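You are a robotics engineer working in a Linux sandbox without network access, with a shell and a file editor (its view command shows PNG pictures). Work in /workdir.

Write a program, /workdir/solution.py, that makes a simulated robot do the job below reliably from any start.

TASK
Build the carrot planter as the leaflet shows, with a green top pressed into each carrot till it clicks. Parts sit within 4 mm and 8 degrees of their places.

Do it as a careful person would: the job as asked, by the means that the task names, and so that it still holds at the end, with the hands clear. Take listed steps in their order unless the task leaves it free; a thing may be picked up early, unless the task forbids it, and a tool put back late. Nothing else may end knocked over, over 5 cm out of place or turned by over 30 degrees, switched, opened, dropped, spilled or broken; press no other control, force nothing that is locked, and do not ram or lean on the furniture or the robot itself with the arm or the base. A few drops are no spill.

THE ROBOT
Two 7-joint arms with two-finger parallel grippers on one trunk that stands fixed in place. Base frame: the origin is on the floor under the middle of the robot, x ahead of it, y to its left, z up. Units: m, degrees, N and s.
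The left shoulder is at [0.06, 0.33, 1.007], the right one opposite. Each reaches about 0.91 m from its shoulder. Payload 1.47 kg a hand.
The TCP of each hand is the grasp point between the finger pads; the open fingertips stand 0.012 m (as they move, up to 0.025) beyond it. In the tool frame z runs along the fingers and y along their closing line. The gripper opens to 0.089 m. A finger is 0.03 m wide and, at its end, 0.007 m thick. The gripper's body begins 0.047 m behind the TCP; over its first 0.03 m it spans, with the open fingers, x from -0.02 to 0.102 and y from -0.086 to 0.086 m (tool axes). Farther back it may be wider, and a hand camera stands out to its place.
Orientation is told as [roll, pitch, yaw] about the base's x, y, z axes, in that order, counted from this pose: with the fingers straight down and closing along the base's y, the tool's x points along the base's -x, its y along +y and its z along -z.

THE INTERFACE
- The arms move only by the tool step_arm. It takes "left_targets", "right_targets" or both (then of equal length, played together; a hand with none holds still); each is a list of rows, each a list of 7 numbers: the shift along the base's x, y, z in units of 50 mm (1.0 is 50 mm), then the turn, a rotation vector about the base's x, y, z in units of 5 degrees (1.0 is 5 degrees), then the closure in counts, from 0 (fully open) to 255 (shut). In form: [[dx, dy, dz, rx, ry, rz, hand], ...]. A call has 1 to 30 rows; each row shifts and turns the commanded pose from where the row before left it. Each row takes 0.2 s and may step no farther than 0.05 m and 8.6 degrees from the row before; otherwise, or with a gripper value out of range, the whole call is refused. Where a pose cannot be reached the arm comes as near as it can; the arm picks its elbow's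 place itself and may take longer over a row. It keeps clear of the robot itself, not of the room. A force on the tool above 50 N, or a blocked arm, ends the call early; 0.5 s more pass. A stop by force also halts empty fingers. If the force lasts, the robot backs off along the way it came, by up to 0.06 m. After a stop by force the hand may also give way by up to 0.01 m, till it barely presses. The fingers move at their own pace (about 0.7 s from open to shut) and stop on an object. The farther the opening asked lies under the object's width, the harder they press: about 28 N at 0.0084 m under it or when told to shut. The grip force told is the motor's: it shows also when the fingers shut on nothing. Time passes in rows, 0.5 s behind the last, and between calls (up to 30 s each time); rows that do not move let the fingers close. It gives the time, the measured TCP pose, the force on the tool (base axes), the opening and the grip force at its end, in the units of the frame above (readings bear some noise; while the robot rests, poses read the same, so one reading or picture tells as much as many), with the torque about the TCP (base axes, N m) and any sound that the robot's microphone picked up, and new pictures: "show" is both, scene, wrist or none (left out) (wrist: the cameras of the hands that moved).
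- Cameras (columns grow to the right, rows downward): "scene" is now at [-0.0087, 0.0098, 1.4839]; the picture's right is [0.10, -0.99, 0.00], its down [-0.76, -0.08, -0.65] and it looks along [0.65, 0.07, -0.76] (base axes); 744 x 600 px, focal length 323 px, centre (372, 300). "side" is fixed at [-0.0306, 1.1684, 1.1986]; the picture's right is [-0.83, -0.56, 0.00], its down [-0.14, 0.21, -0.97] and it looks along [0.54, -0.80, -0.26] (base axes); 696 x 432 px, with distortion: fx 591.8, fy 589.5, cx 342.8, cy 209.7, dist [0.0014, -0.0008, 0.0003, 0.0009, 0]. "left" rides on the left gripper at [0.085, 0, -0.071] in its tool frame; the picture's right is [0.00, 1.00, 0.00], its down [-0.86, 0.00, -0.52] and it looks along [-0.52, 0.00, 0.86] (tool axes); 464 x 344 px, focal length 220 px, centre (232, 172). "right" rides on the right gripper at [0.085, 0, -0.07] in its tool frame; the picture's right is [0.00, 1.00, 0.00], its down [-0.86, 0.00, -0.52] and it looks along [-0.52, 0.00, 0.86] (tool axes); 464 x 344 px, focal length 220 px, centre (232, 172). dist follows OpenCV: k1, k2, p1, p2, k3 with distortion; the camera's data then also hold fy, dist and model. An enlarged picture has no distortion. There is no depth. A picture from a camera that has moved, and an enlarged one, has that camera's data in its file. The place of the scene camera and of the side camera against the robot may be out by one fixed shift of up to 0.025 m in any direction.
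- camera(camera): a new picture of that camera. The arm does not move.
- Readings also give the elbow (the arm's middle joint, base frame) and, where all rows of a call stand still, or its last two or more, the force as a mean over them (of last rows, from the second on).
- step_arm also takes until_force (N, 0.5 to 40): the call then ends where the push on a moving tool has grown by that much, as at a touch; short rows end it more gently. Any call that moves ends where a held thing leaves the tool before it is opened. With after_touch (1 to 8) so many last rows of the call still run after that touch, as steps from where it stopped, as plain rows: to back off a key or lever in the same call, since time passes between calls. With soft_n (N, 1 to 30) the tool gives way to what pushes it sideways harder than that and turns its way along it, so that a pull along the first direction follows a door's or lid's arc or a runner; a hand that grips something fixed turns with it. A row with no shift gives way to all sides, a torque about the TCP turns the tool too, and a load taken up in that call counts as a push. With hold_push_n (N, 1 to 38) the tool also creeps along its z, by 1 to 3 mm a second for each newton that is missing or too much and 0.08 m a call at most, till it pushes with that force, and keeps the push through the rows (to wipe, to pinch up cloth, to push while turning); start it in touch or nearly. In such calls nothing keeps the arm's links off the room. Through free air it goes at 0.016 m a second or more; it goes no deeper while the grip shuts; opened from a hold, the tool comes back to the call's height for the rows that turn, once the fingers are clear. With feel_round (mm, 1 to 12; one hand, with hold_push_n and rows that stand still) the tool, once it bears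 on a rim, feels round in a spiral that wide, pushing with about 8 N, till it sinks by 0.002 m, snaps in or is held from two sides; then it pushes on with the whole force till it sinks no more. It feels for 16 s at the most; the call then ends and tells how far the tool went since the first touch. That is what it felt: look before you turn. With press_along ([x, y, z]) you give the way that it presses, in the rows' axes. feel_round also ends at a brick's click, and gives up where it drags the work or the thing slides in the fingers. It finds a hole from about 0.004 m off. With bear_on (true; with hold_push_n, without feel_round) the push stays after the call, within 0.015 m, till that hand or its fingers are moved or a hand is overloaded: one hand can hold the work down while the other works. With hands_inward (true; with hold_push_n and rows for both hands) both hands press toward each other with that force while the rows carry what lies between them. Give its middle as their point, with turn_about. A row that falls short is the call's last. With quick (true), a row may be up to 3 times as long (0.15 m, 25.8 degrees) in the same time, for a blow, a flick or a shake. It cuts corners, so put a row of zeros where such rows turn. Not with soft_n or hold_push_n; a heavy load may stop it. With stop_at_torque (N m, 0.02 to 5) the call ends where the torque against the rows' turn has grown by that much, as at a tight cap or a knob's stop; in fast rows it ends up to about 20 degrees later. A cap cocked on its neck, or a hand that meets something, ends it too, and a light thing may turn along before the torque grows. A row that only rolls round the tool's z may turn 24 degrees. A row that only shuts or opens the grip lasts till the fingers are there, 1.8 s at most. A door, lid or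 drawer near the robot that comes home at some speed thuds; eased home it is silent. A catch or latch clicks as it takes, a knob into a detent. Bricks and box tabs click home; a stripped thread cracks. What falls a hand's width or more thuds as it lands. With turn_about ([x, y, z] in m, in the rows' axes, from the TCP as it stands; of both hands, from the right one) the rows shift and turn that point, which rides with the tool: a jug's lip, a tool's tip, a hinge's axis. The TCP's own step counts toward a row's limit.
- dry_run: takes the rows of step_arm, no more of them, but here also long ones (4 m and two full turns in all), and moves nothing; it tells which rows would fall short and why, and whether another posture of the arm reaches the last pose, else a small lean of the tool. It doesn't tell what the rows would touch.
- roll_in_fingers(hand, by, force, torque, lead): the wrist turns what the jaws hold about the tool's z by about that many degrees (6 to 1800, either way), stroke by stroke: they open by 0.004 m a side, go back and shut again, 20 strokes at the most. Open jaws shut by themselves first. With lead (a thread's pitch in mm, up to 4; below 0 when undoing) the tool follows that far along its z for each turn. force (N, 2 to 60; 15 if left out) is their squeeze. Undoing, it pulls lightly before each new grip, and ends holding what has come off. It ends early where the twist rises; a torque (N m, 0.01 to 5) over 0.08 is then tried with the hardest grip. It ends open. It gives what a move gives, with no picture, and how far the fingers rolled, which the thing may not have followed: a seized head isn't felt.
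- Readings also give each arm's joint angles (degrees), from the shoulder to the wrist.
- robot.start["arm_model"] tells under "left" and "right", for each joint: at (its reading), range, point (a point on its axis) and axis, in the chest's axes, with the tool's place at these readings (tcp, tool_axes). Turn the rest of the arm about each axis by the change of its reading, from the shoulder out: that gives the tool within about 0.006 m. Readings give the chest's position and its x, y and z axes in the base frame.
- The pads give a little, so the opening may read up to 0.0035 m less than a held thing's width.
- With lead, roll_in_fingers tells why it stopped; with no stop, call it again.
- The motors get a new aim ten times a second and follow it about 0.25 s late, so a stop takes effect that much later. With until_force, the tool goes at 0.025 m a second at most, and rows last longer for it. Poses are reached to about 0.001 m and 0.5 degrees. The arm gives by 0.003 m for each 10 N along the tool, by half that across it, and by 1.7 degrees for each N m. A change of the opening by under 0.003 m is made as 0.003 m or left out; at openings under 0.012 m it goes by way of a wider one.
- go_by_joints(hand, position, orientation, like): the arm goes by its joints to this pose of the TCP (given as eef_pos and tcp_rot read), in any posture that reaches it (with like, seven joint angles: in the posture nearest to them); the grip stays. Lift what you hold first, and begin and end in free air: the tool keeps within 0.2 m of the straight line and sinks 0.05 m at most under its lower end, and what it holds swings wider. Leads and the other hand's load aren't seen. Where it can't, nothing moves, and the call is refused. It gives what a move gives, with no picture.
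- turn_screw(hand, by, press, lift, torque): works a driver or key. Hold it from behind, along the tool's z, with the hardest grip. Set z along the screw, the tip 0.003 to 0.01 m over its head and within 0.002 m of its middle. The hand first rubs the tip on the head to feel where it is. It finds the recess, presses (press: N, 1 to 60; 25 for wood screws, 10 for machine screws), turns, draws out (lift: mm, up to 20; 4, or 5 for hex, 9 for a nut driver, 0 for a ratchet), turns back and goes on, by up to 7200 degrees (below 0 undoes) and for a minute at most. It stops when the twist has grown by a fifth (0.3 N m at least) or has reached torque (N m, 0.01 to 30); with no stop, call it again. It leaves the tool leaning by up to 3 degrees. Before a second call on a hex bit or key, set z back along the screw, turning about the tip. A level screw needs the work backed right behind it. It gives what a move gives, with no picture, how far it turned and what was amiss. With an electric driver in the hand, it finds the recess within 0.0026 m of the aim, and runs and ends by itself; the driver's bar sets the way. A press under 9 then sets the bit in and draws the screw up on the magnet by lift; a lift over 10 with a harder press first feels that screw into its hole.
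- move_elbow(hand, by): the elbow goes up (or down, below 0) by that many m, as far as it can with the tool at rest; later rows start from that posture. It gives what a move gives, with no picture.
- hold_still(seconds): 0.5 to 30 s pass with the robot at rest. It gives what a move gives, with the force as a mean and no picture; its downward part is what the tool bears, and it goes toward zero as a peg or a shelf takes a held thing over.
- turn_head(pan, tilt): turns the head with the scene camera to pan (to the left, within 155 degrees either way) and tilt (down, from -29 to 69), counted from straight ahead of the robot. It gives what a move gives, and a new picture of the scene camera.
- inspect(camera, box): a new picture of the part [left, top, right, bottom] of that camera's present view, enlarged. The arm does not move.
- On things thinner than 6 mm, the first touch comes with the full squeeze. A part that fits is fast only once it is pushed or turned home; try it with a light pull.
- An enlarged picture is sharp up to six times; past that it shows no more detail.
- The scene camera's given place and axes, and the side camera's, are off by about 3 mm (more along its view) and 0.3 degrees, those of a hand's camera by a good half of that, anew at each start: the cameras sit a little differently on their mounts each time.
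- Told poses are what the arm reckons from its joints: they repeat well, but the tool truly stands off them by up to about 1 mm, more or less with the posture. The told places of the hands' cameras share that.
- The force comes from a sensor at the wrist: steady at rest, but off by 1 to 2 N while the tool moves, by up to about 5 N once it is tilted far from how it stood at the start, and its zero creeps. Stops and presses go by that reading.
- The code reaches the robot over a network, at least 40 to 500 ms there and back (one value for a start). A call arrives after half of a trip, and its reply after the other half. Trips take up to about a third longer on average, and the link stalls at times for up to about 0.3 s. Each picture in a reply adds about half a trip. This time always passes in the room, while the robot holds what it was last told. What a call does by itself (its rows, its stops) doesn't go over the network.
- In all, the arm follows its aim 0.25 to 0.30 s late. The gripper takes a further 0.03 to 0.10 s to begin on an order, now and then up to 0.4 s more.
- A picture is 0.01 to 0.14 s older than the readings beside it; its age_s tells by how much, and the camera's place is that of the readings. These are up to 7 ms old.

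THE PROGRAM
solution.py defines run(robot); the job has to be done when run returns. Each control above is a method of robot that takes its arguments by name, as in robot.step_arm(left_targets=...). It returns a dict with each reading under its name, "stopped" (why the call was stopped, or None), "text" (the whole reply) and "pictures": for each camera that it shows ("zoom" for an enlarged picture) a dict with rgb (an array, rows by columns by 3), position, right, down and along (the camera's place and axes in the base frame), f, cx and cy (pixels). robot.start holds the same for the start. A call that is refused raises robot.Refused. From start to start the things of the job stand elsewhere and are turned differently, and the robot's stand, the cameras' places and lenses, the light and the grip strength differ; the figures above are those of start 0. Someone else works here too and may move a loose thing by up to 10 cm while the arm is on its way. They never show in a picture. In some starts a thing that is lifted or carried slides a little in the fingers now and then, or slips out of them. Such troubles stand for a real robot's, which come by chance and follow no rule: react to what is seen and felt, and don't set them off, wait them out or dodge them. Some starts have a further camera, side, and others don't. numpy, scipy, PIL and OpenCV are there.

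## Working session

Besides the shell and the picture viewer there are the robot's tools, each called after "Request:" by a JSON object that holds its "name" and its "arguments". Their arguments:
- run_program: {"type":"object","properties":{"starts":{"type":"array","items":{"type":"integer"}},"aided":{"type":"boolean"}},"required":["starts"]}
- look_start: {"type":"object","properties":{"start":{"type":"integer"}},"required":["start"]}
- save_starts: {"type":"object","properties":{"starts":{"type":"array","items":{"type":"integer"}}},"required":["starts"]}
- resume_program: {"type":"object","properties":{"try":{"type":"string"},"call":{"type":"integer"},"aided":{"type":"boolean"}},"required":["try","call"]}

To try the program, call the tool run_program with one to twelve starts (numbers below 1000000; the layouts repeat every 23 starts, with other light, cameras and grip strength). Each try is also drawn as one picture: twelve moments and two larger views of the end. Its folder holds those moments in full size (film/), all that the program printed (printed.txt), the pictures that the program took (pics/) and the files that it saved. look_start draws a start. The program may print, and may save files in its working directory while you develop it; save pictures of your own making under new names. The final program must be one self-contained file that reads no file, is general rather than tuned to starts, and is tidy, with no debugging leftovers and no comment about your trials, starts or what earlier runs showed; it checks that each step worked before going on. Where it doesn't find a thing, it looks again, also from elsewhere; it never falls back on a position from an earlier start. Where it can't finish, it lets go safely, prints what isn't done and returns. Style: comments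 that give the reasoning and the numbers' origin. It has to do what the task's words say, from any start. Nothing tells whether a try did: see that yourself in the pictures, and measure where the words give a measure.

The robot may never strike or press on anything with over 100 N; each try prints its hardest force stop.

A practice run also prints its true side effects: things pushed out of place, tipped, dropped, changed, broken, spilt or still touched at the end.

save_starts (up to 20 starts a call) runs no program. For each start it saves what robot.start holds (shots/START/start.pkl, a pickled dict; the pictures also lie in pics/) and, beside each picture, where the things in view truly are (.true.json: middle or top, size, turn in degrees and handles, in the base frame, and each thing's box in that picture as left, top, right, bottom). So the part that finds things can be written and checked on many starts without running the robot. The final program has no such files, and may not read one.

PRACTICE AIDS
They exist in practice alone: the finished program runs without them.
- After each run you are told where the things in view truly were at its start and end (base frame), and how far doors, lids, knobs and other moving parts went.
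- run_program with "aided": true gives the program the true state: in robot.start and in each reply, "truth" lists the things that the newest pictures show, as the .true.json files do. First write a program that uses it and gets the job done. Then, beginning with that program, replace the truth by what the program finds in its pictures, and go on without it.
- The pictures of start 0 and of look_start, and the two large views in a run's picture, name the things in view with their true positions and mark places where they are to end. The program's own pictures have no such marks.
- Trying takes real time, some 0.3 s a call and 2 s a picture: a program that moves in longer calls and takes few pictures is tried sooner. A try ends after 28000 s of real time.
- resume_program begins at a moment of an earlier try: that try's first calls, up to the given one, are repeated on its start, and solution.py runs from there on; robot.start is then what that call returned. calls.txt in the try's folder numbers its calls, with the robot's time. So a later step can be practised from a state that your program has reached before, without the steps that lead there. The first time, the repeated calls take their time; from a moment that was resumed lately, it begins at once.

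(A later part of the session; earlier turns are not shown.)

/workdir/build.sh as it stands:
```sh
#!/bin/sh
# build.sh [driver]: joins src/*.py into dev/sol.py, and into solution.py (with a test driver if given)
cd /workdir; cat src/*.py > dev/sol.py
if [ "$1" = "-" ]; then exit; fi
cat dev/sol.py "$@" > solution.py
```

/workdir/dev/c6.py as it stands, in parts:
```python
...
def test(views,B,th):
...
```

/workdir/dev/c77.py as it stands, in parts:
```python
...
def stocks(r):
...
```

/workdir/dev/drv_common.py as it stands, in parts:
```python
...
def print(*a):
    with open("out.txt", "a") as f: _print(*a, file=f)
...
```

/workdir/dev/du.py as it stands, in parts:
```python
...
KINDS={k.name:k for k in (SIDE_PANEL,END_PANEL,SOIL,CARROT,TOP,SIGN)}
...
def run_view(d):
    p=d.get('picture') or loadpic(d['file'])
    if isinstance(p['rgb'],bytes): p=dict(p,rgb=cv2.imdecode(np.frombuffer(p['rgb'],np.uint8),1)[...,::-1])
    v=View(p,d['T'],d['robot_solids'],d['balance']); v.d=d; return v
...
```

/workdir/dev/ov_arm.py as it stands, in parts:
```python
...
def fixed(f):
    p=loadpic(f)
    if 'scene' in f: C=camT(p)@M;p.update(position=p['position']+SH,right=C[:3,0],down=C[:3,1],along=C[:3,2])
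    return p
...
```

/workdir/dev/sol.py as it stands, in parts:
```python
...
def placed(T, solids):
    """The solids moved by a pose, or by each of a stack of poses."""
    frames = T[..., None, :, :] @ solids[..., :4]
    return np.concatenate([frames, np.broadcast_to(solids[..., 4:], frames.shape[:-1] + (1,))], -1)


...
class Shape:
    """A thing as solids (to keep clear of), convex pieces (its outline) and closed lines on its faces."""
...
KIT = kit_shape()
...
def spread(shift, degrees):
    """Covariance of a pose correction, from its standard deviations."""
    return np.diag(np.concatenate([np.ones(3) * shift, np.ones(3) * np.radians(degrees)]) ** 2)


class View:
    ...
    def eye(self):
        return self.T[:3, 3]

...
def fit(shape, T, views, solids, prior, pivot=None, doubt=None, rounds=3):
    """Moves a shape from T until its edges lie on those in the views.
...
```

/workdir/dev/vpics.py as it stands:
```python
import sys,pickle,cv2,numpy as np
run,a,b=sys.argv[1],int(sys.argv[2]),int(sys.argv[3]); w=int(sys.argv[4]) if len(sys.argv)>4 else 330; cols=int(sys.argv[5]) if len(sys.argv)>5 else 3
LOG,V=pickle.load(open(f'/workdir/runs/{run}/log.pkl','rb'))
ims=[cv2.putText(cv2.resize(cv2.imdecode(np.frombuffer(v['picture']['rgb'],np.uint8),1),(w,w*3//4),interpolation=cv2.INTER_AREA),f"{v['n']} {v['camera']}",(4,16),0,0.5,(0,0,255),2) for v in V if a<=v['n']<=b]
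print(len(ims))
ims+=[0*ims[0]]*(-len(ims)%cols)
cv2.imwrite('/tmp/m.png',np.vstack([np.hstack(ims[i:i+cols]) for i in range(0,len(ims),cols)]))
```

```bash
cd /workdir && grep -n "side panel" runs/055_start20/out.txt | head -24 | cut -c1-220; cat dev/c77.py; sed -n 1,200p dev/du.py; python dev/vpics.py 055_start20 45 80 400 4
```

```text
1:33 side panel [-92.  -0.  27.] r w6 d13.0 o0 tilt 0>0 az-90 slide 0 cost 2.4 53.0
2:  [37] seen 2v 34/40 side panel [-91.6  -0.    0.4] tilt 0.6 share 0.98 moved [0.4 0.  0.3] [-0.2 -0.7 -0.2] err [-0.22  0.27  0.18] 0
6:LET GO side panel [-89.   3.  94.]
8:70 SHOVE side panel [-143.    0.   27.] by [-57. -11.   0.] t0 turn 6 c8 148.6
9:  [75] seen 2v 12/28 side panel [-138.8    0.1   -0.1] tilt 9.0 share 0.92 moved [-0. -0. -0.] [ 0.  -0.1  0.1] err [-1.13 -0.28 -0.69] 11
11:  [81] laid side panel [-112.3   -4.3   18.1] tilt 77.9 share 1.00 moved [0. 0. 0.] [0. 0. 0.] err [ 4.18 -4.6  -3.42] 12
13:81 SHOVE side panel [-114.    1.   21.] by [ 16. -26.   0.] t7 turn 6 c14 202.6
14:  [86] seen 2v 33/64 side panel [-136.5    0.7   31.9] tilt 115.1 share 0.90 moved [ 3.3 -0.3  1.6] [0.2 4.7 0.2] err [ 1.81 -0.57  0.25] 70
16:  [92] laid side panel [-141.7   -1.6   30.6] tilt 108.3 share 1.00 moved [0. 0. 0.] [0. 0. 0.] err [-2.29 -0.71  1.89] 69
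18:92 SHOVE side panel [-116.   -1.   22.] by [ 28. -50.   0.] t1 turn 6 c14 255.5
19:  [97] seen 2v 39/78 side panel [-140.7   -1.2   29.2] tilt 108.4 share 0.84 moved [ 1.   0.4 -1.4] [-0.5  0.1 -0.3] err [-1.28 -0.51  0.44] 69
21:  [103] laid side panel [-135.9   -0.2   32.9] tilt 116.6 share 1.00 moved [0. 0. 0.] [0. 0. 0.] err [ 1.98 -0.05  0.58] 69
23:103 SHOVE side panel [-112.   -1.   21.] by [ 7. 24.  0.] t6 turn 3 c15 309.4
24:  [108] seen 2v 36/82 side panel [-136.5   -1.2   33.7] tilt 116.6 share 0.61 moved [-0.6 -1.   0.8] [0.9 0.  0.6] err [ 1.41 -0.57  1.37] 69
26:  [114] laid side panel [-136.6    1.2   33.3] tilt 116.1 share 1.00 moved [0. 0. 0.] [0. 0. 0.] err [ 0.52 -0.21  1.19] 69
28:114 SHOVE side panel [-112.    1.   21.] by [ 22. -38.   0.] t1 turn 4 c15 362.9
29:  [119] seen 2v 33/85 side panel [-136.2    1.4   32.7] tilt 116.1 share 0.77 moved [ 0.4  0.2 -0.6] [-0. -0. -0.] err [ 0.96 -0.03  0.59] 69
31:  [125] laid side panel [-135.9   -1.2   33. ] tilt 116.7 share 1.00 moved [0. 0. 0.] [0. 0. 0.] err [ 1.93 -0.55  0.71] 69
33:125 SHOVE side panel [-112.   -1.   21.] by [  3. -50.   0.] t10 turn 3 c15 416.9
34:  [129] seen 2v 39/81 side panel [-136.1   -1.    33.2] tilt 116.7 share 0.71 moved [-0.1  0.2  0.2] [-0.1  0.  -0.1] err [ 1.83 -0.43  0.88] 69
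36:  [135] laid side panel [-136.4   -1.2   32.4] tilt 115.6 share 1.00 moved [0. 0. 0.] [0. 0. 0.] err [1.6  0.45 0.54] 69
38:135 SHOVE side panel [-112.   -1.   21.] by [ 2. 25.  0.] t6 turn 3 c15 469.4
39:  [140] seen 2v 39/78 side panel [-137.1   -1.4   33.4] tilt 115.7 share 0.67 moved [-0.7 -0.2  0.9] [0.  0.1 0. ] err [0.93 0.28 1.45] 69
41:  [146] laid side panel [-137.     1.1   33.6] tilt 116.0 share 1.00 moved [0. 0. 0.] [0. 0. 0.] err [ 1.15 -0.24  1.6 ] 69
# all stocks of aided dev runs: search each loose part of the given kinds again and compare with the truth
from du import *
def stocks(r):
    L,D=load_run(r); groups=[]
    for i in range(len(D)-2):
        if all(d['camera']=='scene' for d in D[i:i+3]) and D[i+2]['n']==D[i]['n']+2 and D[i-1]['camera']!='scene' and L[D[i-1]['n']-1][0]=='camera':
            j=i
            while j>0 and i-j<8 and L[D[j-1]['n']-1][0]=='camera': j-=1
            ds=D[j:i+3]; th={}
            for d in ds:
                t=L[d['n']-1][2].get('truth') or []
                for x in (t['things'] if isinstance(t,dict) else t):
                    if x['name'] in NAMES: th[x['name'],tuple(np.round(x['centre'],2))]=(NAMES[x['name']],apply(ds[-1]['base'],1000*np.array(x['centre'])))
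            yield ds,list(th.values())
if __name__=='__main__':
  kinds=[KINDS[k] for k in sys.argv[1].split(',')]
  for r in sys.argv[3:]:
    for s,(ds,th) in enumerate(stocks(r)):
        if s<int(sys.argv[2]): continue
        views=[run_view(d) for d in ds]; parts=[Part(KINDS[k],T) for k,T in ds[-1]['parts']]
        rig=types.SimpleNamespace(parts=parts); o=f'{r[-3:]} {ds[-1]["n"]}:'; t=time.time()
        for p in sorted(parts,key=lambda p:p.T is None):
            if p.kind not in kinds or filled_place(p) is not None and sys.argv[2]=='0': continue
            p.T=search(p.kind,views,Rig.others(rig,p),[p.T] if p.T is not None else [pose(x) for x in SLOTS.get(p.kind,())])
            o+=' none' if p.T is None else f' {p.middle.round()} e{min(np.linalg.norm(p.middle-c) for k,c in th if k is p.kind):.1f}'
        print(o,f'{time.time()-t:.0f}s',flush=True)
import pickle,glob,time,json,sys
from util import loadpic,montage,truth
from sol import *
np.set_printoptions(precision=2,suppress=True,linewidth=170)
def robot_solids(B,r):
    S=[]
    for h in HANDS:
        F=B@link_frames(h,np.array(r[h+'_joint angles']))
        S+=[placed(T,s) for T,s in zip(F,LINKS[h]+[hand_solids(r[h+'_opening']*1000)])]
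    return np.concatenate(S)
def start_views(s):
    st=pickle.load(open(f'/workdir/shots/{s}/start.pkl','rb')); c=Calibration()
    mk=lambda n:View(st['pictures'][n],c.camera_pose(n,st['pictures'][n]),robot_solids(c.base,st))
    K,sc=find_mat(mk('scene')),0; c.base=inv(K)@c.base; V={};sh=[sc]
    for n in c.CAMERAS:
        V[n]=mk(n); sh.append(c.register(n,V[n],KIT.solids,True,spread(7,0.6) if n=='scene' else None))
    return c,V,np.array(sh)
def overlay(view,items,solids=KIT.solids,s=1):
    im=cv2.resize(np.clip(view.rgb,0,255).astype(np.uint8),None,fx=s,fy=s,interpolation=cv2.INTER_CUBIC)
    for shape,T in items:
        for u,v in view.project(expected_edges(view,shape,T,solids)[0])[0]*s: im[int(v):int(v)+1+(s>1),int(u):int(u)+1+(s>1)]=(255,0,255) if shape is not KIT else (0,255,255)
    return im
def cal_views():
    from util import calpics
    G,K=calpics(); K=K.copy(); K[:3,3]*=1000; V={}
    names=pickle.load(open('/workdir/dev/groups7.pkl','rb'))
    for g,ns in zip(G,names):
        for p,n in zip(g,ns):
            T=pose(1000*p['position'],axes(p['along'],p['right']))
            i=int(n.split('/')[-1][:3])
            V[i]=View(p,T,placed(T@inv(CAMERA_ON_HAND),hand_solids(88.8)) if i<115 else ROOM[:0])
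    return V,inv(K)
KINDS={k.name:k for k in (SIDE_PANEL,END_PANEL,SOIL,CARROT,TOP,SIGN)}
NAMES={'carrot top':TOP,'long side panel':SIDE_PANEL,'short end panel':END_PANEL,'soil board':SOIL,'garden sign':SIGN,'wooden carrot':CARROT}
def rundir(r): return sorted(glob.glob(f'/workdir/runs/{r}' if '_' in r else f'/workdir/runs/{r}_*'))[0]
def room(s): return np.concatenate([ROOM,placed(pickle.load(open('/workdir/dev/leaflets2.pkl','rb'))[s],LEAFLET.solids)])
def load_run(r):
    L,D=pickle.load(open(rundir(r)+'/log.pkl','rb'))
    fs=sorted([f for f in glob.glob(rundir(r)+'/pics/*.png') if '/000_' not in f],key=lambda f:int(f.split('/')[-1].split('_')[0]))
    ns=[i+1 for i,l in enumerate(L) if l[0] in('turn_head','camera','inspect')]
    for d in D:
        if 'picture' not in d: d['file']=fs[ns.index(d['n'])]
        if int(r[:3])<18: d['robot_solids']=np.concatenate([d['robot_solids'],room(int(rundir(r).split('start')[1])%23)])
    return L,D
def run_view(d):
    p=d.get('picture') or loadpic(d['file'])
    if isinstance(p['rgb'],bytes): p=dict(p,rgb=cv2.imdecode(np.frombuffer(p['rgb'],np.uint8),1)[...,::-1])
    v=View(p,d['T'],d['robot_solids'],d['balance']); v.d=d; return v
def label(im,t):
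    im=np.ascontiguousarray(im); cv2.putText(im,str(t),(4,16),0,0.55,(255,0,0),2); return im
def small(v,items=(),w=464):
    return label(cv2.resize(overlay(v,items),(w,w*3//4),interpolation=cv2.INTER_AREA),v.d['n'])
import types
def state(run,n):
    S=pickle.load(open(rundir(run)+'/states.pkl','rb'));s=S[n];parts=[]
    for d in s['parts']:
        parts.append(Part(KINDS[d['kind']],None));vars(parts[-1]).update(dict(d,kind=KINDS[d['kind']],tries=[]))
    for p in parts:
        if p.place is not None: p.place=min(PLACES[p.kind],key=lambda T:difference(T,p.place)[0])
    L=pickle.load(open(rundir(run)+'/log.pkl','rb'))[0]
    r=[l[2] for l in L[:n] if 'left_eef_pos' in l[2]] or [l[2] for l in L[::-1] if 'left_eef_pos' in l[2]]
    rig=Rig(types.SimpleNamespace(start=dict(r[-1],pictures=S['lenses'])),parts)
    rig.room=s['room'] if int(run[:3])>27 else room(int(rundir(run).split('start')[1])%23);vars(rig.calibration).update(s['cal']);rig.held={h:(parts[i],seat) for h,(i,seat) in s['held'].items()}
    return rig
14
```

View /tmp/m.png

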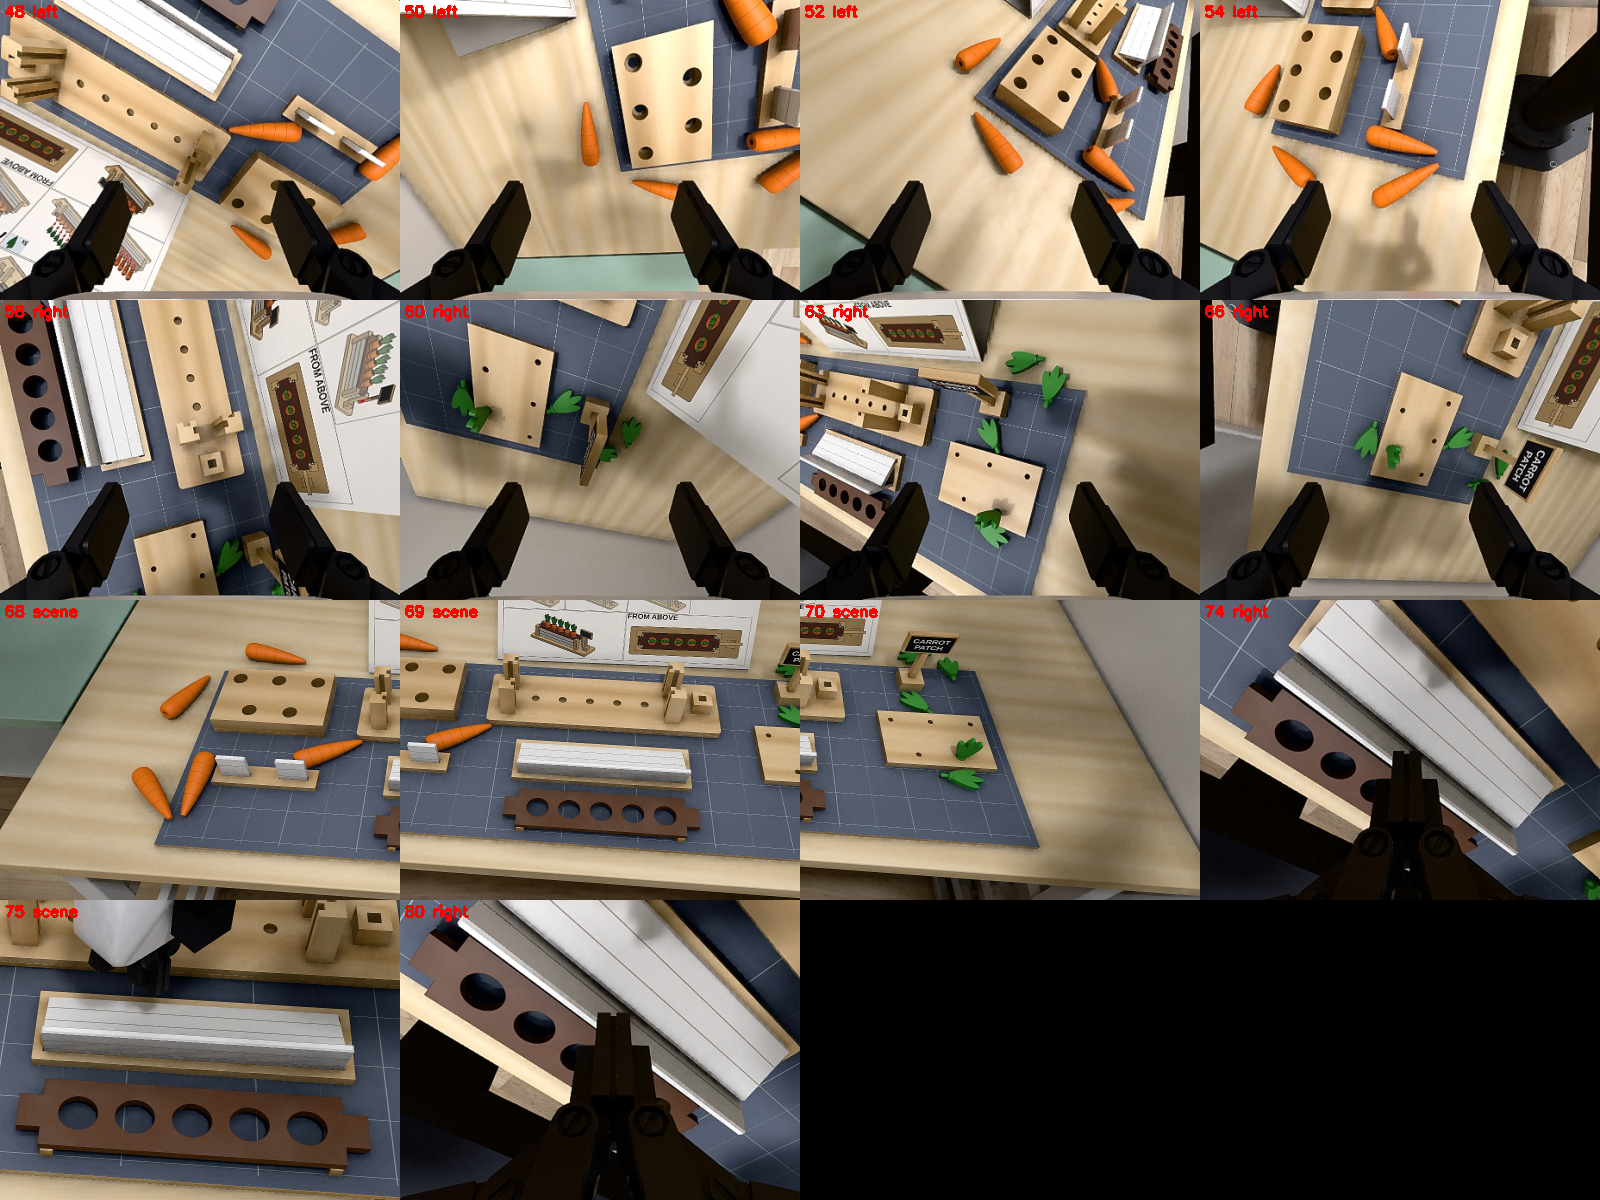

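```bash
cd /workdir && sed -n 14,60p runs/055_start15/out.txt | cut -c1-200; python - <<'E'
import pickle,cv2,numpy as np
LOG,V=pickle.load(open('/workdir/runs/055_start15/log.pkl','rb'))
ns=[v['n'] for v in V]; print([n for n in ns if 80<n<215])
sel=[v for v in V if v['n'] in (30,31,90,91,102,108,189,190,199,200,345,346)]
w=500
ims=[cv2.putText(cv2.resize(cv2.imdecode(np.frombuffer(v['picture']['rgb'],np.uint8),1),(w,w*3//4),interpolation=cv2.INTER_AREA),f"{v['n']} {v['camera']}",(4,16),0,0.5,(0,0,255),2) for v in sel][:9]
ims+=[0*ims[0]]*(-len(ims)%3)
cv2.imwrite('/tmp/m.png',np.vstack([np.hstack(ims[i:i+3]) for i in range(0,len(ims),3)]))
E
```

```text
  [74] gripped 5.9 6 [-1.9 -0.4  0.5]
  [75] lifted 5.9
LET GO side panel [-110.   -4.  104.]
Setback: let go
103 SHOVE side panel [-79.  -4.  13.] by [-1. 51.  0.] t1 turn 5 c41 195.1
  [108] seen 2v 63/72 side panel [-103.5   -4.2   23.5] tilt 113.0 share 0.94 moved [ 0.5 -0.1 -0.6] [ 0.  0. -0.] err [-0.39 -0.06 -0.79] 113
  [110] short by [-0.1 -0.1 -0.2] [ 0.  -0.1  0. ]
  [114] laid side panel [-102.8   -3.2   22.8] tilt 112.7 share 1.00 moved [0. 0. 0.] [0. 0. 0.] err [ 0.42 -0.16 -0.28] 112
  [114]    off [26.2  5.3]
114 SHOVE side panel [-78.  -3.  12.] by [ 1. 22.  0.] t0 turn 2 c41 250.0
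  [118] seen 2v 65/72 side panel [-102.9   -3.2   22.9] tilt 112.7 share 0.94 moved [-0.1  0.   0.1] [-0. -0. -0.] err [ 0.29 -0.16 -0.14] 112
  [120] short by [0.1 0.2 0.3] [0.  0.  0.1]
  [124] laid side panel [-101.4    8.4   21.5] tilt 110.9 share 1.00 moved [0. 0. 0.] [0. 0. 0.] err [-0.18  0.25 -0.81] 111
  [124]    off [9.1 2.4]
124 SHOVE side panel [-76.   8.  12.] by [-16.  16.   0.] t1 turn 3 c41 298.0
  [128] seen 2v 65/74 side panel [-101.4    8.4   21.5] tilt 110.9 share 0.93 moved [ 0. -0.  0.] [ 0. -0.  0.] err [-0.17  0.26 -0.79] 111
  [130] short by [ 0.5 -0.1  0.3] [ 0.2  0.1 -0.1]
  [134] laid side panel [-101.9   19.    21.7] tilt 110.9 share 1.00 moved [0. 0. 0.] [0. 0. 0.] err [ 0.   -0.22 -0.64] 111
  [134]    off [4.8 2.8]
134 SHOVE side panel [-77.  19.  12.] by [ 2. 20.  0.] t5 turn 1 c41 345.8
  [138] seen 2v 77/82 side panel [-101.8   19.    21.6] tilt 110.8 share 0.95 moved [ 0.  0. -0.] [ 0. -0.  0.] err [ 0.05 -0.19 -0.65] 111
  [140] short by [-0.2  0.3  0.1] [ 0.  -0.1  0.1]
  [144] laid side panel [-101.2   31.2   21.4] tilt 110.9 share 1.00 moved [0. 0. 0.] [0. 0. 0.] err [ 0.41  0.15 -0.89] 111
  [144]    off [6.3 0.8]
144 SHOVE side panel [-76.  31.  12.] by [35. -9.  0.] t4 turn 2 c41 394.6
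  [148] seen 2v 58/78 side panel [-101.3   31.2   21.5] tilt 111.0 share 0.96 moved [-0.1 -0.   0.1] [-0.   0.1 -0. ] err [ 0.28  0.1  -0.81] 111
  [150] short by [-0.2 -0.   0.5] [0.1 0.  0.1]
  [154] laid side panel [-102.4   30.9   22.1] tilt 111.4 share 1.00 moved [0. 0. 0.] [0. 0. 0.] err [ 0.17 -0.01 -0.45] 111
  [154]    off [6.2 2.1]
154 SHOVE side panel [-77.  31.  12.] by [-31.  -4.   0.] t11 turn 2 c42 443.9
  [159] seen 2v 76/84 side panel [-102.2   31.    21.8] tilt 111.4 share 0.94 moved [ 0.1  0.1 -0.3] [ 0.  0. -0.] err [ 0.32  0.06 -0.72] 111
  [161] short by [-0.1  0.6  0.3] [0.2 0.2 0.1]
  [165] laid side panel [-102.2   31.    21.8] tilt 111.4 share 1.00 moved [0. 0. 0.] [0. 0. 0.] err [ 0.38  0.01 -0.75] 111
  [165]    off [8.4 1.7]
165 SHOVE side panel [-77.  31.  12.] by [ 28. -20.   0.] t1 turn 2 c42 495.9
  [172] seen 2v 59/77 side panel [-102.2   31.    21.9] tilt 111.2 share 0.87 moved [-0.1  0.   0.1] [ 0.  -0.2  0.1] err [ 0.32  0.06 -0.56] 111
  [174] short by [-0.1  0.6 -0.4] [-0.1 -0.   0. ]
  [178] laid side panel [-100.8   29.4   20. ] tilt 108.6 share 1.00 moved [0. 0. 0.] [0. 0. 0.] err [ 0.16 -0.33 -0.24] 108
  [178]    off [5.  3.1]
178 SHOVE side panel [-75.  30.  11.] by [ 10. -22.   0.] t1 turn 1 c42 552.9
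  [184] seen 2v 50/56 side panel [-100.7   29.5   19.9] tilt 108.7 share 0.95 moved [ 0.1  0.2 -0.2] [0.2 0.1 0. ] err [ 0.19 -0.13 -0.45] 108
  [186] short by [ 0.2 -0.2  0.2] [0.3 0.  0.1]
  [190] laid side panel [-99.5  22.9  19.9] tilt 107.8 share 1.00 moved [0. 0. 0.] [0. 0. 0.] err [-0.9   0.1  -0.05] 107
  [190]    off [3.9 1. ]
190 SHOVE side panel [-74.  23.  12.] by [25. 17.  0.] t6 turn 0 c42 606.3
  [194] seen 2v 56/62 side panel [-99.4  22.9  19.8] tilt 108.0 share 0.92 moved [ 0.1 -0.1 -0.1] [0.2 0.2 0.1] err [-0.83  0.12 -0.22] 107
  [196] short by [0.  0.  0.4] [ 0.3  0.1 -0. ]
[82, 84, 87, 92, 94, 97, 99, 101, 102, 103, 107, 108, 113, 114, 117, 118, 123, 124, 127, 128, 133, 134, 137, 138, 143, 144, 147, 148, 153, 154, 158, 159, 164, 165, 171, 172, 177, 178, 183, 184, 189, 190, 193, 194, 199, 200, 203, 204, 209, 210]
```

View /tmp/m.png

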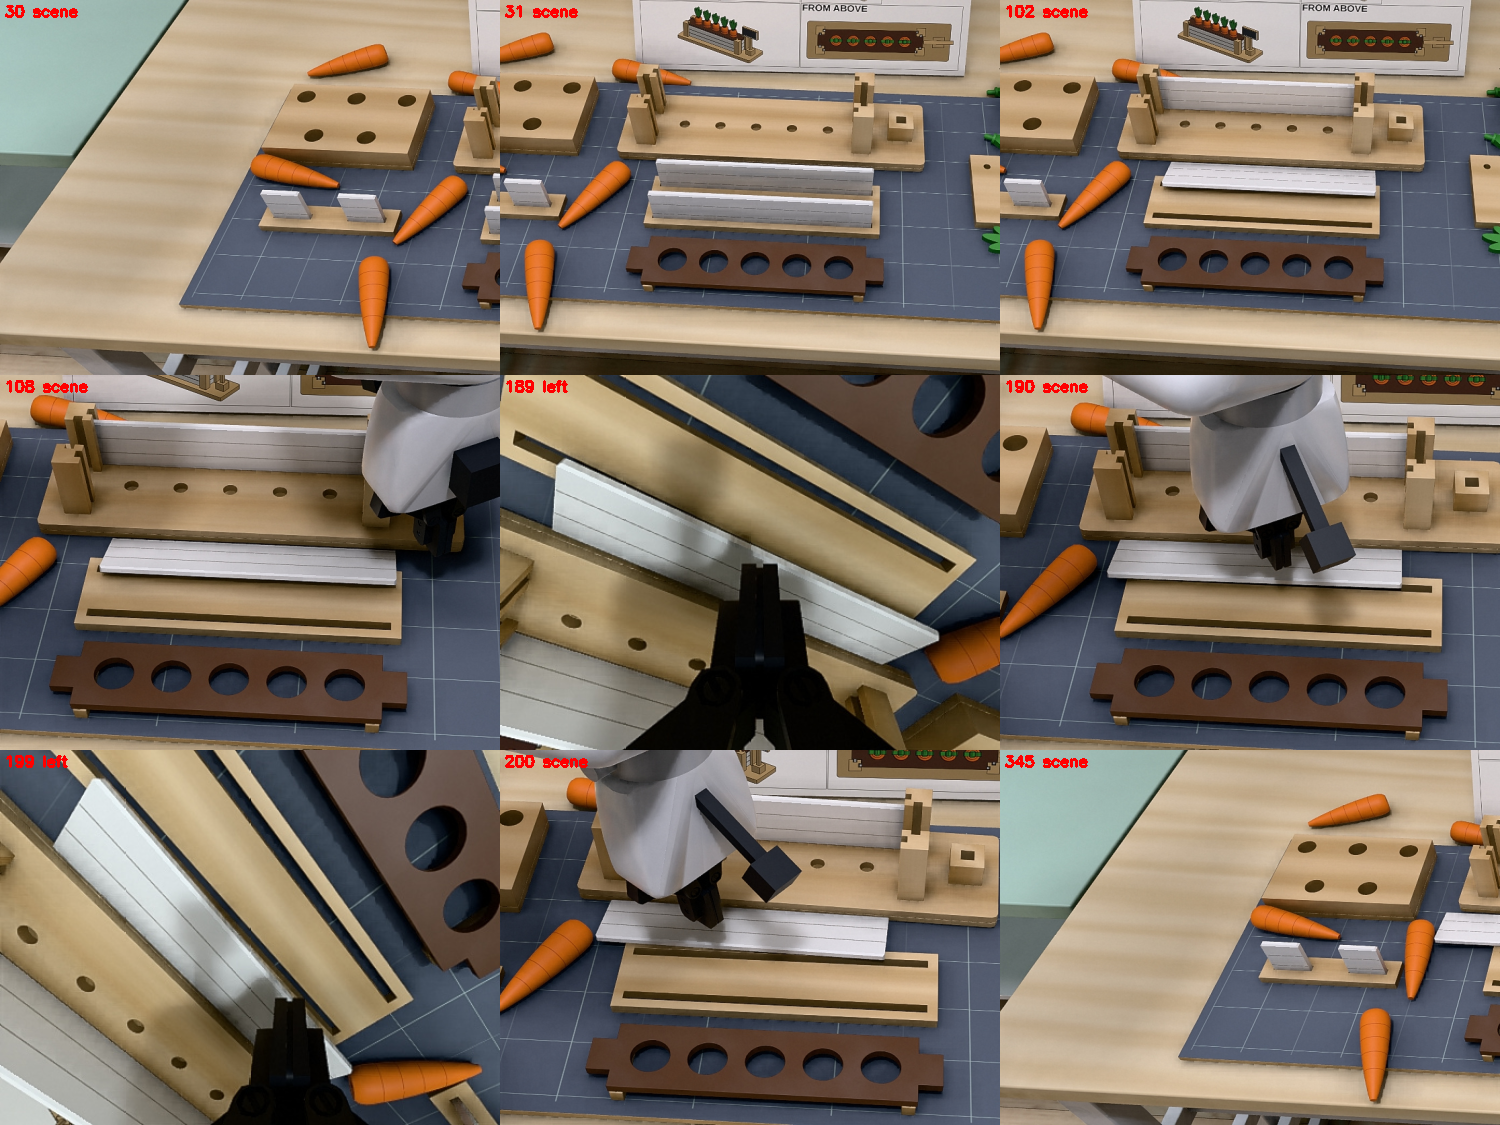

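```bash
cd /workdir && python - <<'E'
import pickle,numpy as np
LOG,V=pickle.load(open('/workdir/runs/055_start15/log.pkl','rb'))
last={}
for i,l in enumerate(LOG):
    t=l[2].get('truth') if isinstance(l[2],dict) else None
    if not t: continue
    for x in (t['things'] if isinstance(t,dict) else t):
        if x['name'] in ('carrot top','long side panel','short end panel','wooden carrot'): continue
        c=np.array(x.get('centre') or x.get('top'))*1000
        k=(x['name'],tuple(np.round(x.get('size',[0]),1)))
        if k not in last or np.linalg.norm(c-last[k])>0.7:
            print(i+1,{a:b for a,b in x.items() if a!='box'}); last[k]=c
E
grep -h "Setback" runs/0{32,34,44,46,49}_*/printed.txt | sort | uniq -c | sort -rn
```

```text
1 {'name': 'soil board', 'centre': [0.418, 0.06, 0.764], 'size': [0.258, 0.058, 0.008], 'yaw': -94.0, 'tilt': 0, 'foot_top_z': [0.76, 0.768]}
1 {'name': 'garden sign', 'centre': [0.646, -0.245, 0.811], 'size': [0.072, 0.01, 0.127], 'yaw': -94.0, 'tilt': 0, 'foot_top_z': [0.748, 0.875]}
     24 Setback: the sign isn't seen in its place
     20 Setback: the top has left the fingers
     18 Setback: no top is seen that can be taken
     18 Setback: no sign is seen that can be taken
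     11 Setback: the jaws haven't closed well on the side panel
     10 Setback: the carrot has left the fingers
      9 Setback: the side panel doesn't go in
      8 Setback: the top isn't seen in its place
      8 Setback: the top is not where it was
      6 Setback: the top sits too awry in the fingers
      4 Setback: the sign is not where it was
      4 Setback: the side panel has left the fingers
      4 Setback: the jaws haven't closed well on the top
      3 Setback: the fingers met something on their way to the top
      2 Setback: the top isn't seen where it was left
      2 Setback: the top doesn't go in
      2 Setback: the top can't be made out in the hand
      2 Setback: the sign has left the fingers
      2 Setback: the jaws shut to 13 mm on the top
      1 Setback: the sign isn't seen where it was left
      1 Setback: the side panel is not where it was
      1 Setback: the right arm finds no free way
      1 Setback: the jaws shut to 0 mm on the top
      1 Setback: the carrot is not where it was
```

```bash
cd /workdir/dev && ../build.sh - ; cat > c81.py <<'E'
# how far has each block moved against the mat, in the middle scene view of each stock
from du import *
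from c77 import stocks
def part_of(test):
    s=Shape(KIT.solids,[],[]); s.marks=KIT.marks[test(*KIT.marks[:,0].T)]; return s
G={'base':lambda x,y,z:(abs(x)<51)&(abs(y)<176)&(z>1),'rack':lambda x,y,z:(abs(x+115)<36)&(abs(y)<126)&(z>1),'mat':lambda x,y,z:z<1,
   'rest':lambda x,y,z:(z>1)&(abs(y)>200)}
G={k:part_of(t) for k,t in G.items()}
for r in sys.argv[1:]:
    S=list(stocks(r))
    for ds,th in (S[:1]+S[1:][-1:] if len(sys.argv)>2 else S[:5]):
        views=[run_view(d) for d in ds]; sol=np.concatenate([KIT.solids]+[placed(T,KINDS[k].solids) for k,T in ds[-1]['parts'] if T is not None]); o=''
        views=views[-3:]
        for k,s in G.items():
            T,_,sh=fit(s,np.eye(4),views[1:2],sol,spread((7,7,0.1),(0.01,0.01,3)),np.zeros(3))
            o+=f' | {k} {T[:2,3].round(1)} {np.degrees(np.arctan2(T[1,0],T[0,0])):.1f} s{sh:.2f}'
        print(r,ds[-1]['n'],o,flush=True)
E
python c81.py 055_start15; python c81.py 055_start{12,13,14,17,18,19,20,21,22} 052_start{0,1,2,3,4,5,6,8,9,11}; cat ../runs/055_start15/printed.txt | tail -5
```

```text
055_start15 32  | base [ 0. -0.] 0.0 s0.96 | rack [ 0. -0.] 0.0 s1.00 | mat [-0.1 -0. ] -0.1 s0.99 | rest [0.1 0. ] 0.0 s0.99
055_start15 103  | base [-0.1  0. ] 0.0 s0.96 | rack [0.2 0. ] 0.0 s0.93 | mat [ 0.1 -0. ] -0.1 s0.99 | rest [0. 0.] 0.0 s0.98
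055_start15 347  | base [15.9 -0.2] -1.5 s0.97 | rack [-0.1  0. ] 0.0 s1.00 | mat [ 0. -0.] -0.1 s0.98 | rest [-0.  0.] 0.0 s0.98
055_start15 394  | base [15.9 -0.2] -1.5 s0.97 | rack [-0.1  0. ] 0.0 s1.00 | mat [ 0. -0.] -0.1 s0.99 | rest [-0. -0.] 0.0 s0.98
055_start15 419  | base [15.9 -0.2] -1.5 s0.98 | rack [-0.1  0.1] 0.0 s1.00 | mat [-0.  0.] -0.1 s0.98 | rest [0. 0.] 0.0 s0.98
055_start12 38  | base [ 0. -0.] 0.0 s0.95 | rack [-0.1 -0. ] 0.0 s1.00 | mat [-0.1 -0. ] -0.1 s0.96 | rest [0. 0.] 0.0 s1.00
055_start12 1155  | base [-0.1  0. ] 0.0 s0.92 | rack [0. 0.] 0.0 s1.00 | mat [-0.1 -0. ] -0.1 s0.95 | rest [ 0. -0.] -0.0 s1.00
055_start13 38  | base [0. 0.] -0.0 s0.95 | rack [-0.2  0. ] 0.0 s1.00 | mat [-0. -0.] -0.1 s0.94 | rest [ 0. -0.] 0.0 s0.89
055_start13 985  | base [-0.1  0. ] 0.0 s0.93 | rack [0. 0.] -0.0 s1.00 | mat [ 0. -0.] -0.1 s1.00 | rest [ 0.1 -0. ] -0.0 s0.97
055_start14 34  | base [ 0. -0.] -0.0 s0.97 | rack [-0.  0.] 0.0 s1.00 | mat [-0.1 -0. ] -0.1 s0.96 | rest [0.1 0. ] 0.0 s1.00
055_start14 1460  | base [ 0.  -0.1] 0.0 s0.96 | rack [-0.   0.1] 0.0 s1.00 | mat [-0.1 -0. ] -0.1 s1.00 | rest [0.  0.1] 0.0 s1.00
055_start17 34  | base [0. 0.] 0.0 s0.96 | rack [-0.1 -0.1] 0.0 s1.00 | mat [-0.2 -0. ] -0.1 s0.98 | rest [0.1 0. ] 0.0 s0.97
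055_start17 1532  | base [-0.1 -0.1] 0.0 s0.94 | rack [0.1 0.1] 0.0 s1.00 | mat [ 0.1 -0. ] -0.0 s0.98 | rest [0.1 0.1] 0.0 s1.00
055_start18 32  | base [0. 0.] -0.0 s0.97 | rack [-0. -0.] 0.0 s1.00 | mat [-0.1 -0. ] -0.1 s0.97 | rest [0.1 0. ] 0.0 s1.00
055_start18 1046  | base [0.1 0.1] -0.0 s0.94 | rack [-0.  -0.1] -0.0 s1.00 | mat [-0.1  0. ] -0.1 s1.00 | rest [ 0.1 -0.1] 0.0 s1.00
055_start19 35  | base [0. 0.] -0.0 s0.99 | rack [-0.1 -0.1] -0.0 s1.00 | mat [ 0.1 -0. ] -0.0 s0.99 | rest [-0. -0.] 0.0 s0.95
055_start19 1224  | base [ 0. -0.] 0.0 s0.96 | rack [-0.1 -0. ] -0.0 s1.00 | mat [ 0.1 -0. ] -0.0 s0.93 | rest [-0.1 -0. ] -0.0 s1.00
055_start20 33  | base [ 0. -0.] -0.0 s0.98 | rack [-0.1 -0.1] -0.0 s1.00 | mat [ 0.1 -0. ] -0.0 s1.00 | rest [-0.  0.] 0.0 s0.99
055_start20 1023  | base [ 0.  -0.1] -0.0 s0.97 | rack [-0.1  0.1] -0.0 s1.00 | mat [-0. -0.] -0.0 s1.00 | rest [0.  0.1] 0.0 s0.99
055_start21 37  | base [0. 0.] 0.0 s0.97 | rack [-0.1 -0.1] 0.0 s1.00 | mat [-0.1 -0. ] -0.1 s0.96 | rest [0. 0.] 0.0 s1.00
055_start21 1033  | base [-0.  0.] -0.0 s0.97 | rack [ 0. -0.] 0.0 s1.00 | mat [-0.1  0. ] -0.1 s1.00 | rest [ 0.1 -0. ] 0.0 s1.00
055_start22 34  | base [ 0. -0.] -0.0 s0.96 | rack [-0.1 -0.1] -0.0 s1.00 | mat [ 0.1 -0. ] -0.0 s0.99 | rest [0.1 0. ] 0.0 s0.99
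055_start22 673  | base [-0.1  0. ] -0.0 s0.86 | rack [-0.1 -0. ] -0.0 s1.00 | mat [ 0.1 -0. ] -0.0 s0.99 | rest [0. 0.] -0.0 s0.99
052_start0 34  | base [ 0. -0.] 0.0 s0.97 | rack [ 0.1 -0. ] 0.0 s1.00 | mat [-0.1 -0. ] -0.1 s0.96 | rest [0.1 0.1] 0.0 s0.99
052_start0 486  | base [ 2.7 -0.2] 0.8 s0.98 | rack [-0.3  0.4] 0.1 s1.00 | mat [-0.  0.] 0.0 s1.00 | rest [-0.2  0.2] 0.0 s0.98
052_start1 33  | base [ 0. -0.] 0.0 s0.97 | rack [-0.1 -0.1] -0.0 s1.00 | mat [-0. -0.] -0.1 s0.98 | rest [-0.  0.] 0.0 s0.99
052_start1 495  | base [ 0.4 -0.2] -0.1 s0.96 | rack [-1.3  0.2] -0.2 s0.82 | mat [-1.4  0. ] -0.3 s1.00 | rest [-1.4  0.1] -0.2 s0.99
052_start2 34  | base [ 0. -0.] -0.0 s0.98 | rack [-0.1 -0. ] -0.0 s1.00 | mat [-0.2 -0. ] -0.1 s0.95 | rest [0.1 0. ] 0.0 s0.98
052_start2 300  | base [-0.  0.] 0.0 s0.95 | rack [0.1 0. ] 0.0 s0.77 | mat [-0.3  0. ] -0.1 s1.00 | rest [ 0.1 -0. ] 0.0 s0.98
052_start3 33  | base [ 0. -0.] 0.0 s0.96 | rack [-0.  0.] 0.0 s1.00 | mat [-0. -0.] -0.0 s0.98 | rest [0.1 0. ] 0.0 s0.92
052_start3 557  | base [-0.1 -0. ] 0.0 s0.91 | rack [0. 0.] 0.0 s0.84 | mat [ 0. -0.] -0.0 s1.00 | rest [0.1 0. ] 0.0 s1.00
052_start4 35  | base [ 0. -0.] 0.0 s0.98 | rack [-0.1  0. ] 0.0 s1.00 | mat [-0. -0.] -0.1 s0.93 | rest [0.1 0. ] 0.0 s1.00
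052_start4 283  | base [-0.1  0. ] 0.0 s0.96 | rack [-0.  0.] -0.0 s1.00 | mat [ 0.2 -0. ] -0.1 s1.00 | rest [ 0. -0.] 0.0 s1.00
052_start5 34  | base [ 0. -0.] 0.0 s0.98 | rack [-0. -0.] -0.0 s1.00 | mat [-0.1 -0. ] -0.1 s0.98 | rest [0.1 0. ] 0.0 s0.98
052_start5 288  | base [-0.  0.] 0.0 s0.98 | rack [-0. -0.] -0.0 s1.00 | mat [ 0.1 -0. ] -0.0 s1.00 | rest [ 0. -0.] 0.0 s0.99
052_start6 37  | base [0. 0.] 0.0 s0.97 | rack [-0.1 -0. ] 0.0 s1.00 | mat [-0.1 -0. ] -0.0 s0.98 | rest [ 0. -0.] 0.0 s0.91
052_start6 406  | base [-0.1  0. ] 0.0 s0.85 | rack [0.1 0. ] 0.0 s0.90 | mat [-0. -0.] -0.0 s0.99 | rest [ 0.1 -0. ] 0.0 s0.98
052_start8 38  | base [ 0. -0.] 0.0 s0.96 | rack [-0.1 -0. ] 0.0 s1.00 | mat [ 0. -0.] -0.0 s1.00 | rest [0. 0.] 0.0 s0.99
052_start8 289  | base [-0.1 -0. ] 0.0 s0.77 | rack [-0.  0.] 0.0 s1.00 | mat [-0. -0.] -0.0 s1.00 | rest [0. 0.] 0.0 s1.00
052_start9 34  | base [ 0. -0.] -0.0 s0.97 | rack [-0.1 -0. ] -0.0 s1.00 | mat [ 0.1 -0. ] -0.0 s0.92 | rest [-0. -0.] -0.0 s0.89
052_start9 315  | base [-0.1  0.3] 0.0 s0.96 | rack [-0.  -0.5] -0.0 s1.00 | mat [ 0.1 -0. ] -0.0 s1.00 | rest [ 0.1 -0.4] 0.0 s1.00
052_start11 33  | base [0. 0.] 0.0 s0.97 | rack [-0.   0.1] 0.0 s0.98 | mat [-0. -0.] -0.1 s0.99 | rest [0.1 0. ] 0.0 s0.98
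052_start11 368  | base [0.1 0. ] -0.0 s0.93 | rack [-0.  0.] 0.0 s0.87 | mat [-0.1  0. ] -0.1 s0.99 | rest [ 0. -0.] 0.0 s0.98
```

```bash
cd /workdir
grep -nA32 "^304 end panel" runs/055_start18/out.txt | cut -c1-200; python dev/vpics.py 055_start18 335 372 380 4
```

```text
66:304 end panel [-150.  480.   -4.] l w39 d2.0 o-12 tilt 60>30 az-90 slide 31 cost 31.7 614.2
67-  [309] seen 2v 107/110 end panel [-126.3  467.6   -4.5] tilt 90.7 share 0.90 moved [-0.3  0.5  0.1] [-0.6 -0.7 -0.3] err [-0.68  0.83 -0.23] 90
68-  [312] short by [-0.4 -0.1 -0.1] [-0.4  0.5  0.6] [1.5 0.  0. ]
69-  [313] gripped 38.9 38.8 [-0.5  0.5  0.6]
70-  [314] lifted 38.9
71-  [326] in hand 2v 1 end panel [   0.6 -102.3  103.4] tilt 1.3 share 0.86 moved [ 0.5  1.9 -7.2] [ 1.4 -0.2 -0.5] err [-0.2  -0.51 -1.19] 179
72-  [326] adapted 25.71
73-  [329] in hand 2v 1 end panel [   0.1 -102.6   85.1] tilt 0.2 share 0.86 moved [ 0.  -0.1  0.3] [-0.1  0.2 -0.1] err [ 0.62 -0.16 -0.52] 180
74-  [333] ENTER True [0. 0.] -5.89 0.0
75-  [335] down 25.59 25.71 [-0.4  0.3  1. ]
76-  [338] seen 1v 5/38 end panel [  -0.1 -102.1   16.5] tilt 0.3 share 0.43 moved [-0.1  0.9  0.5] [0.2 0.2 0.2] err [-0.5   0.18 -0.14] 180
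77-Setback: the end panel isn't seen in its place
78-  [369] stock end panel [   0. -103.   43.] False
79-Setback: no end panel is seen that can be taken
80-  [398] stock end panel False False
81-Setback: no end panel is seen that can be taken
82-  [427] stock end panel False False
83-Setback: no end panel is seen that can be taken
84-  [452] stock end panel False False
85-Setback: no end panel is seen that can be taken
86-479 ASIDE sign [  45. -290.   64.] r w72 d10.0 o0 tilt 90>0 az19 slide 5 cost 16.8 980.9
87-  [487] seen 1v 7/36 sign [  48.4 -290.2    0. ] tilt 1.2 share 0.77 moved [ 3.  -0.1 -0.6] [-0.  -0.8  0.3] err [ 2.6   0.54 -0.11] 0
88-  [490] short by [-0.4  0.2 -0.1] [-0.5  0.2 -0.6] [0. 0. 0.]
89-  [491] gripped 72.0 72 [-0.5  0.2 -0.3]
90-  [492] lifted 72.0
91-  [502] laid sign [ -97.7 -579.2   -2.3] tilt 90.2 share 1.00 moved [0. 0. 0.] [0. 0. 0.] err [ 0.46  0.31 -0.34] 90
92-  [502]    off [1.  1.3]
93-502 end panel [  43. -285.  103.] r w6 d5.0 o-0 tilt 47>40 az-0 slide 29 cost 18.3 1049.0
94-  [507] seen 2v -45/48 end panel [  37.7 -258.9  104.9] tilt 94.4 share 0.04 moved [-2.5 -0.3 -0.1] [-0.1  0.1  2.9] err
95-Setback: the end panel is not where it was
96-  [534] stock end panel [  43. -285.  103.] [ -62. -478.    3.]
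97-534 end panel [ -62. -478.    3.] r w39 d6.0 o-7 tilt 2>60 az90 slide 34 cost 26.3 1100.2
98-  [540] seen 2v -14/59 end panel [ -50.2 -456.3   18.1] tilt 118.1 share 0.59 moved [2.6 0.  2.4] [-0.1  0.8 -1.4] err
13
```

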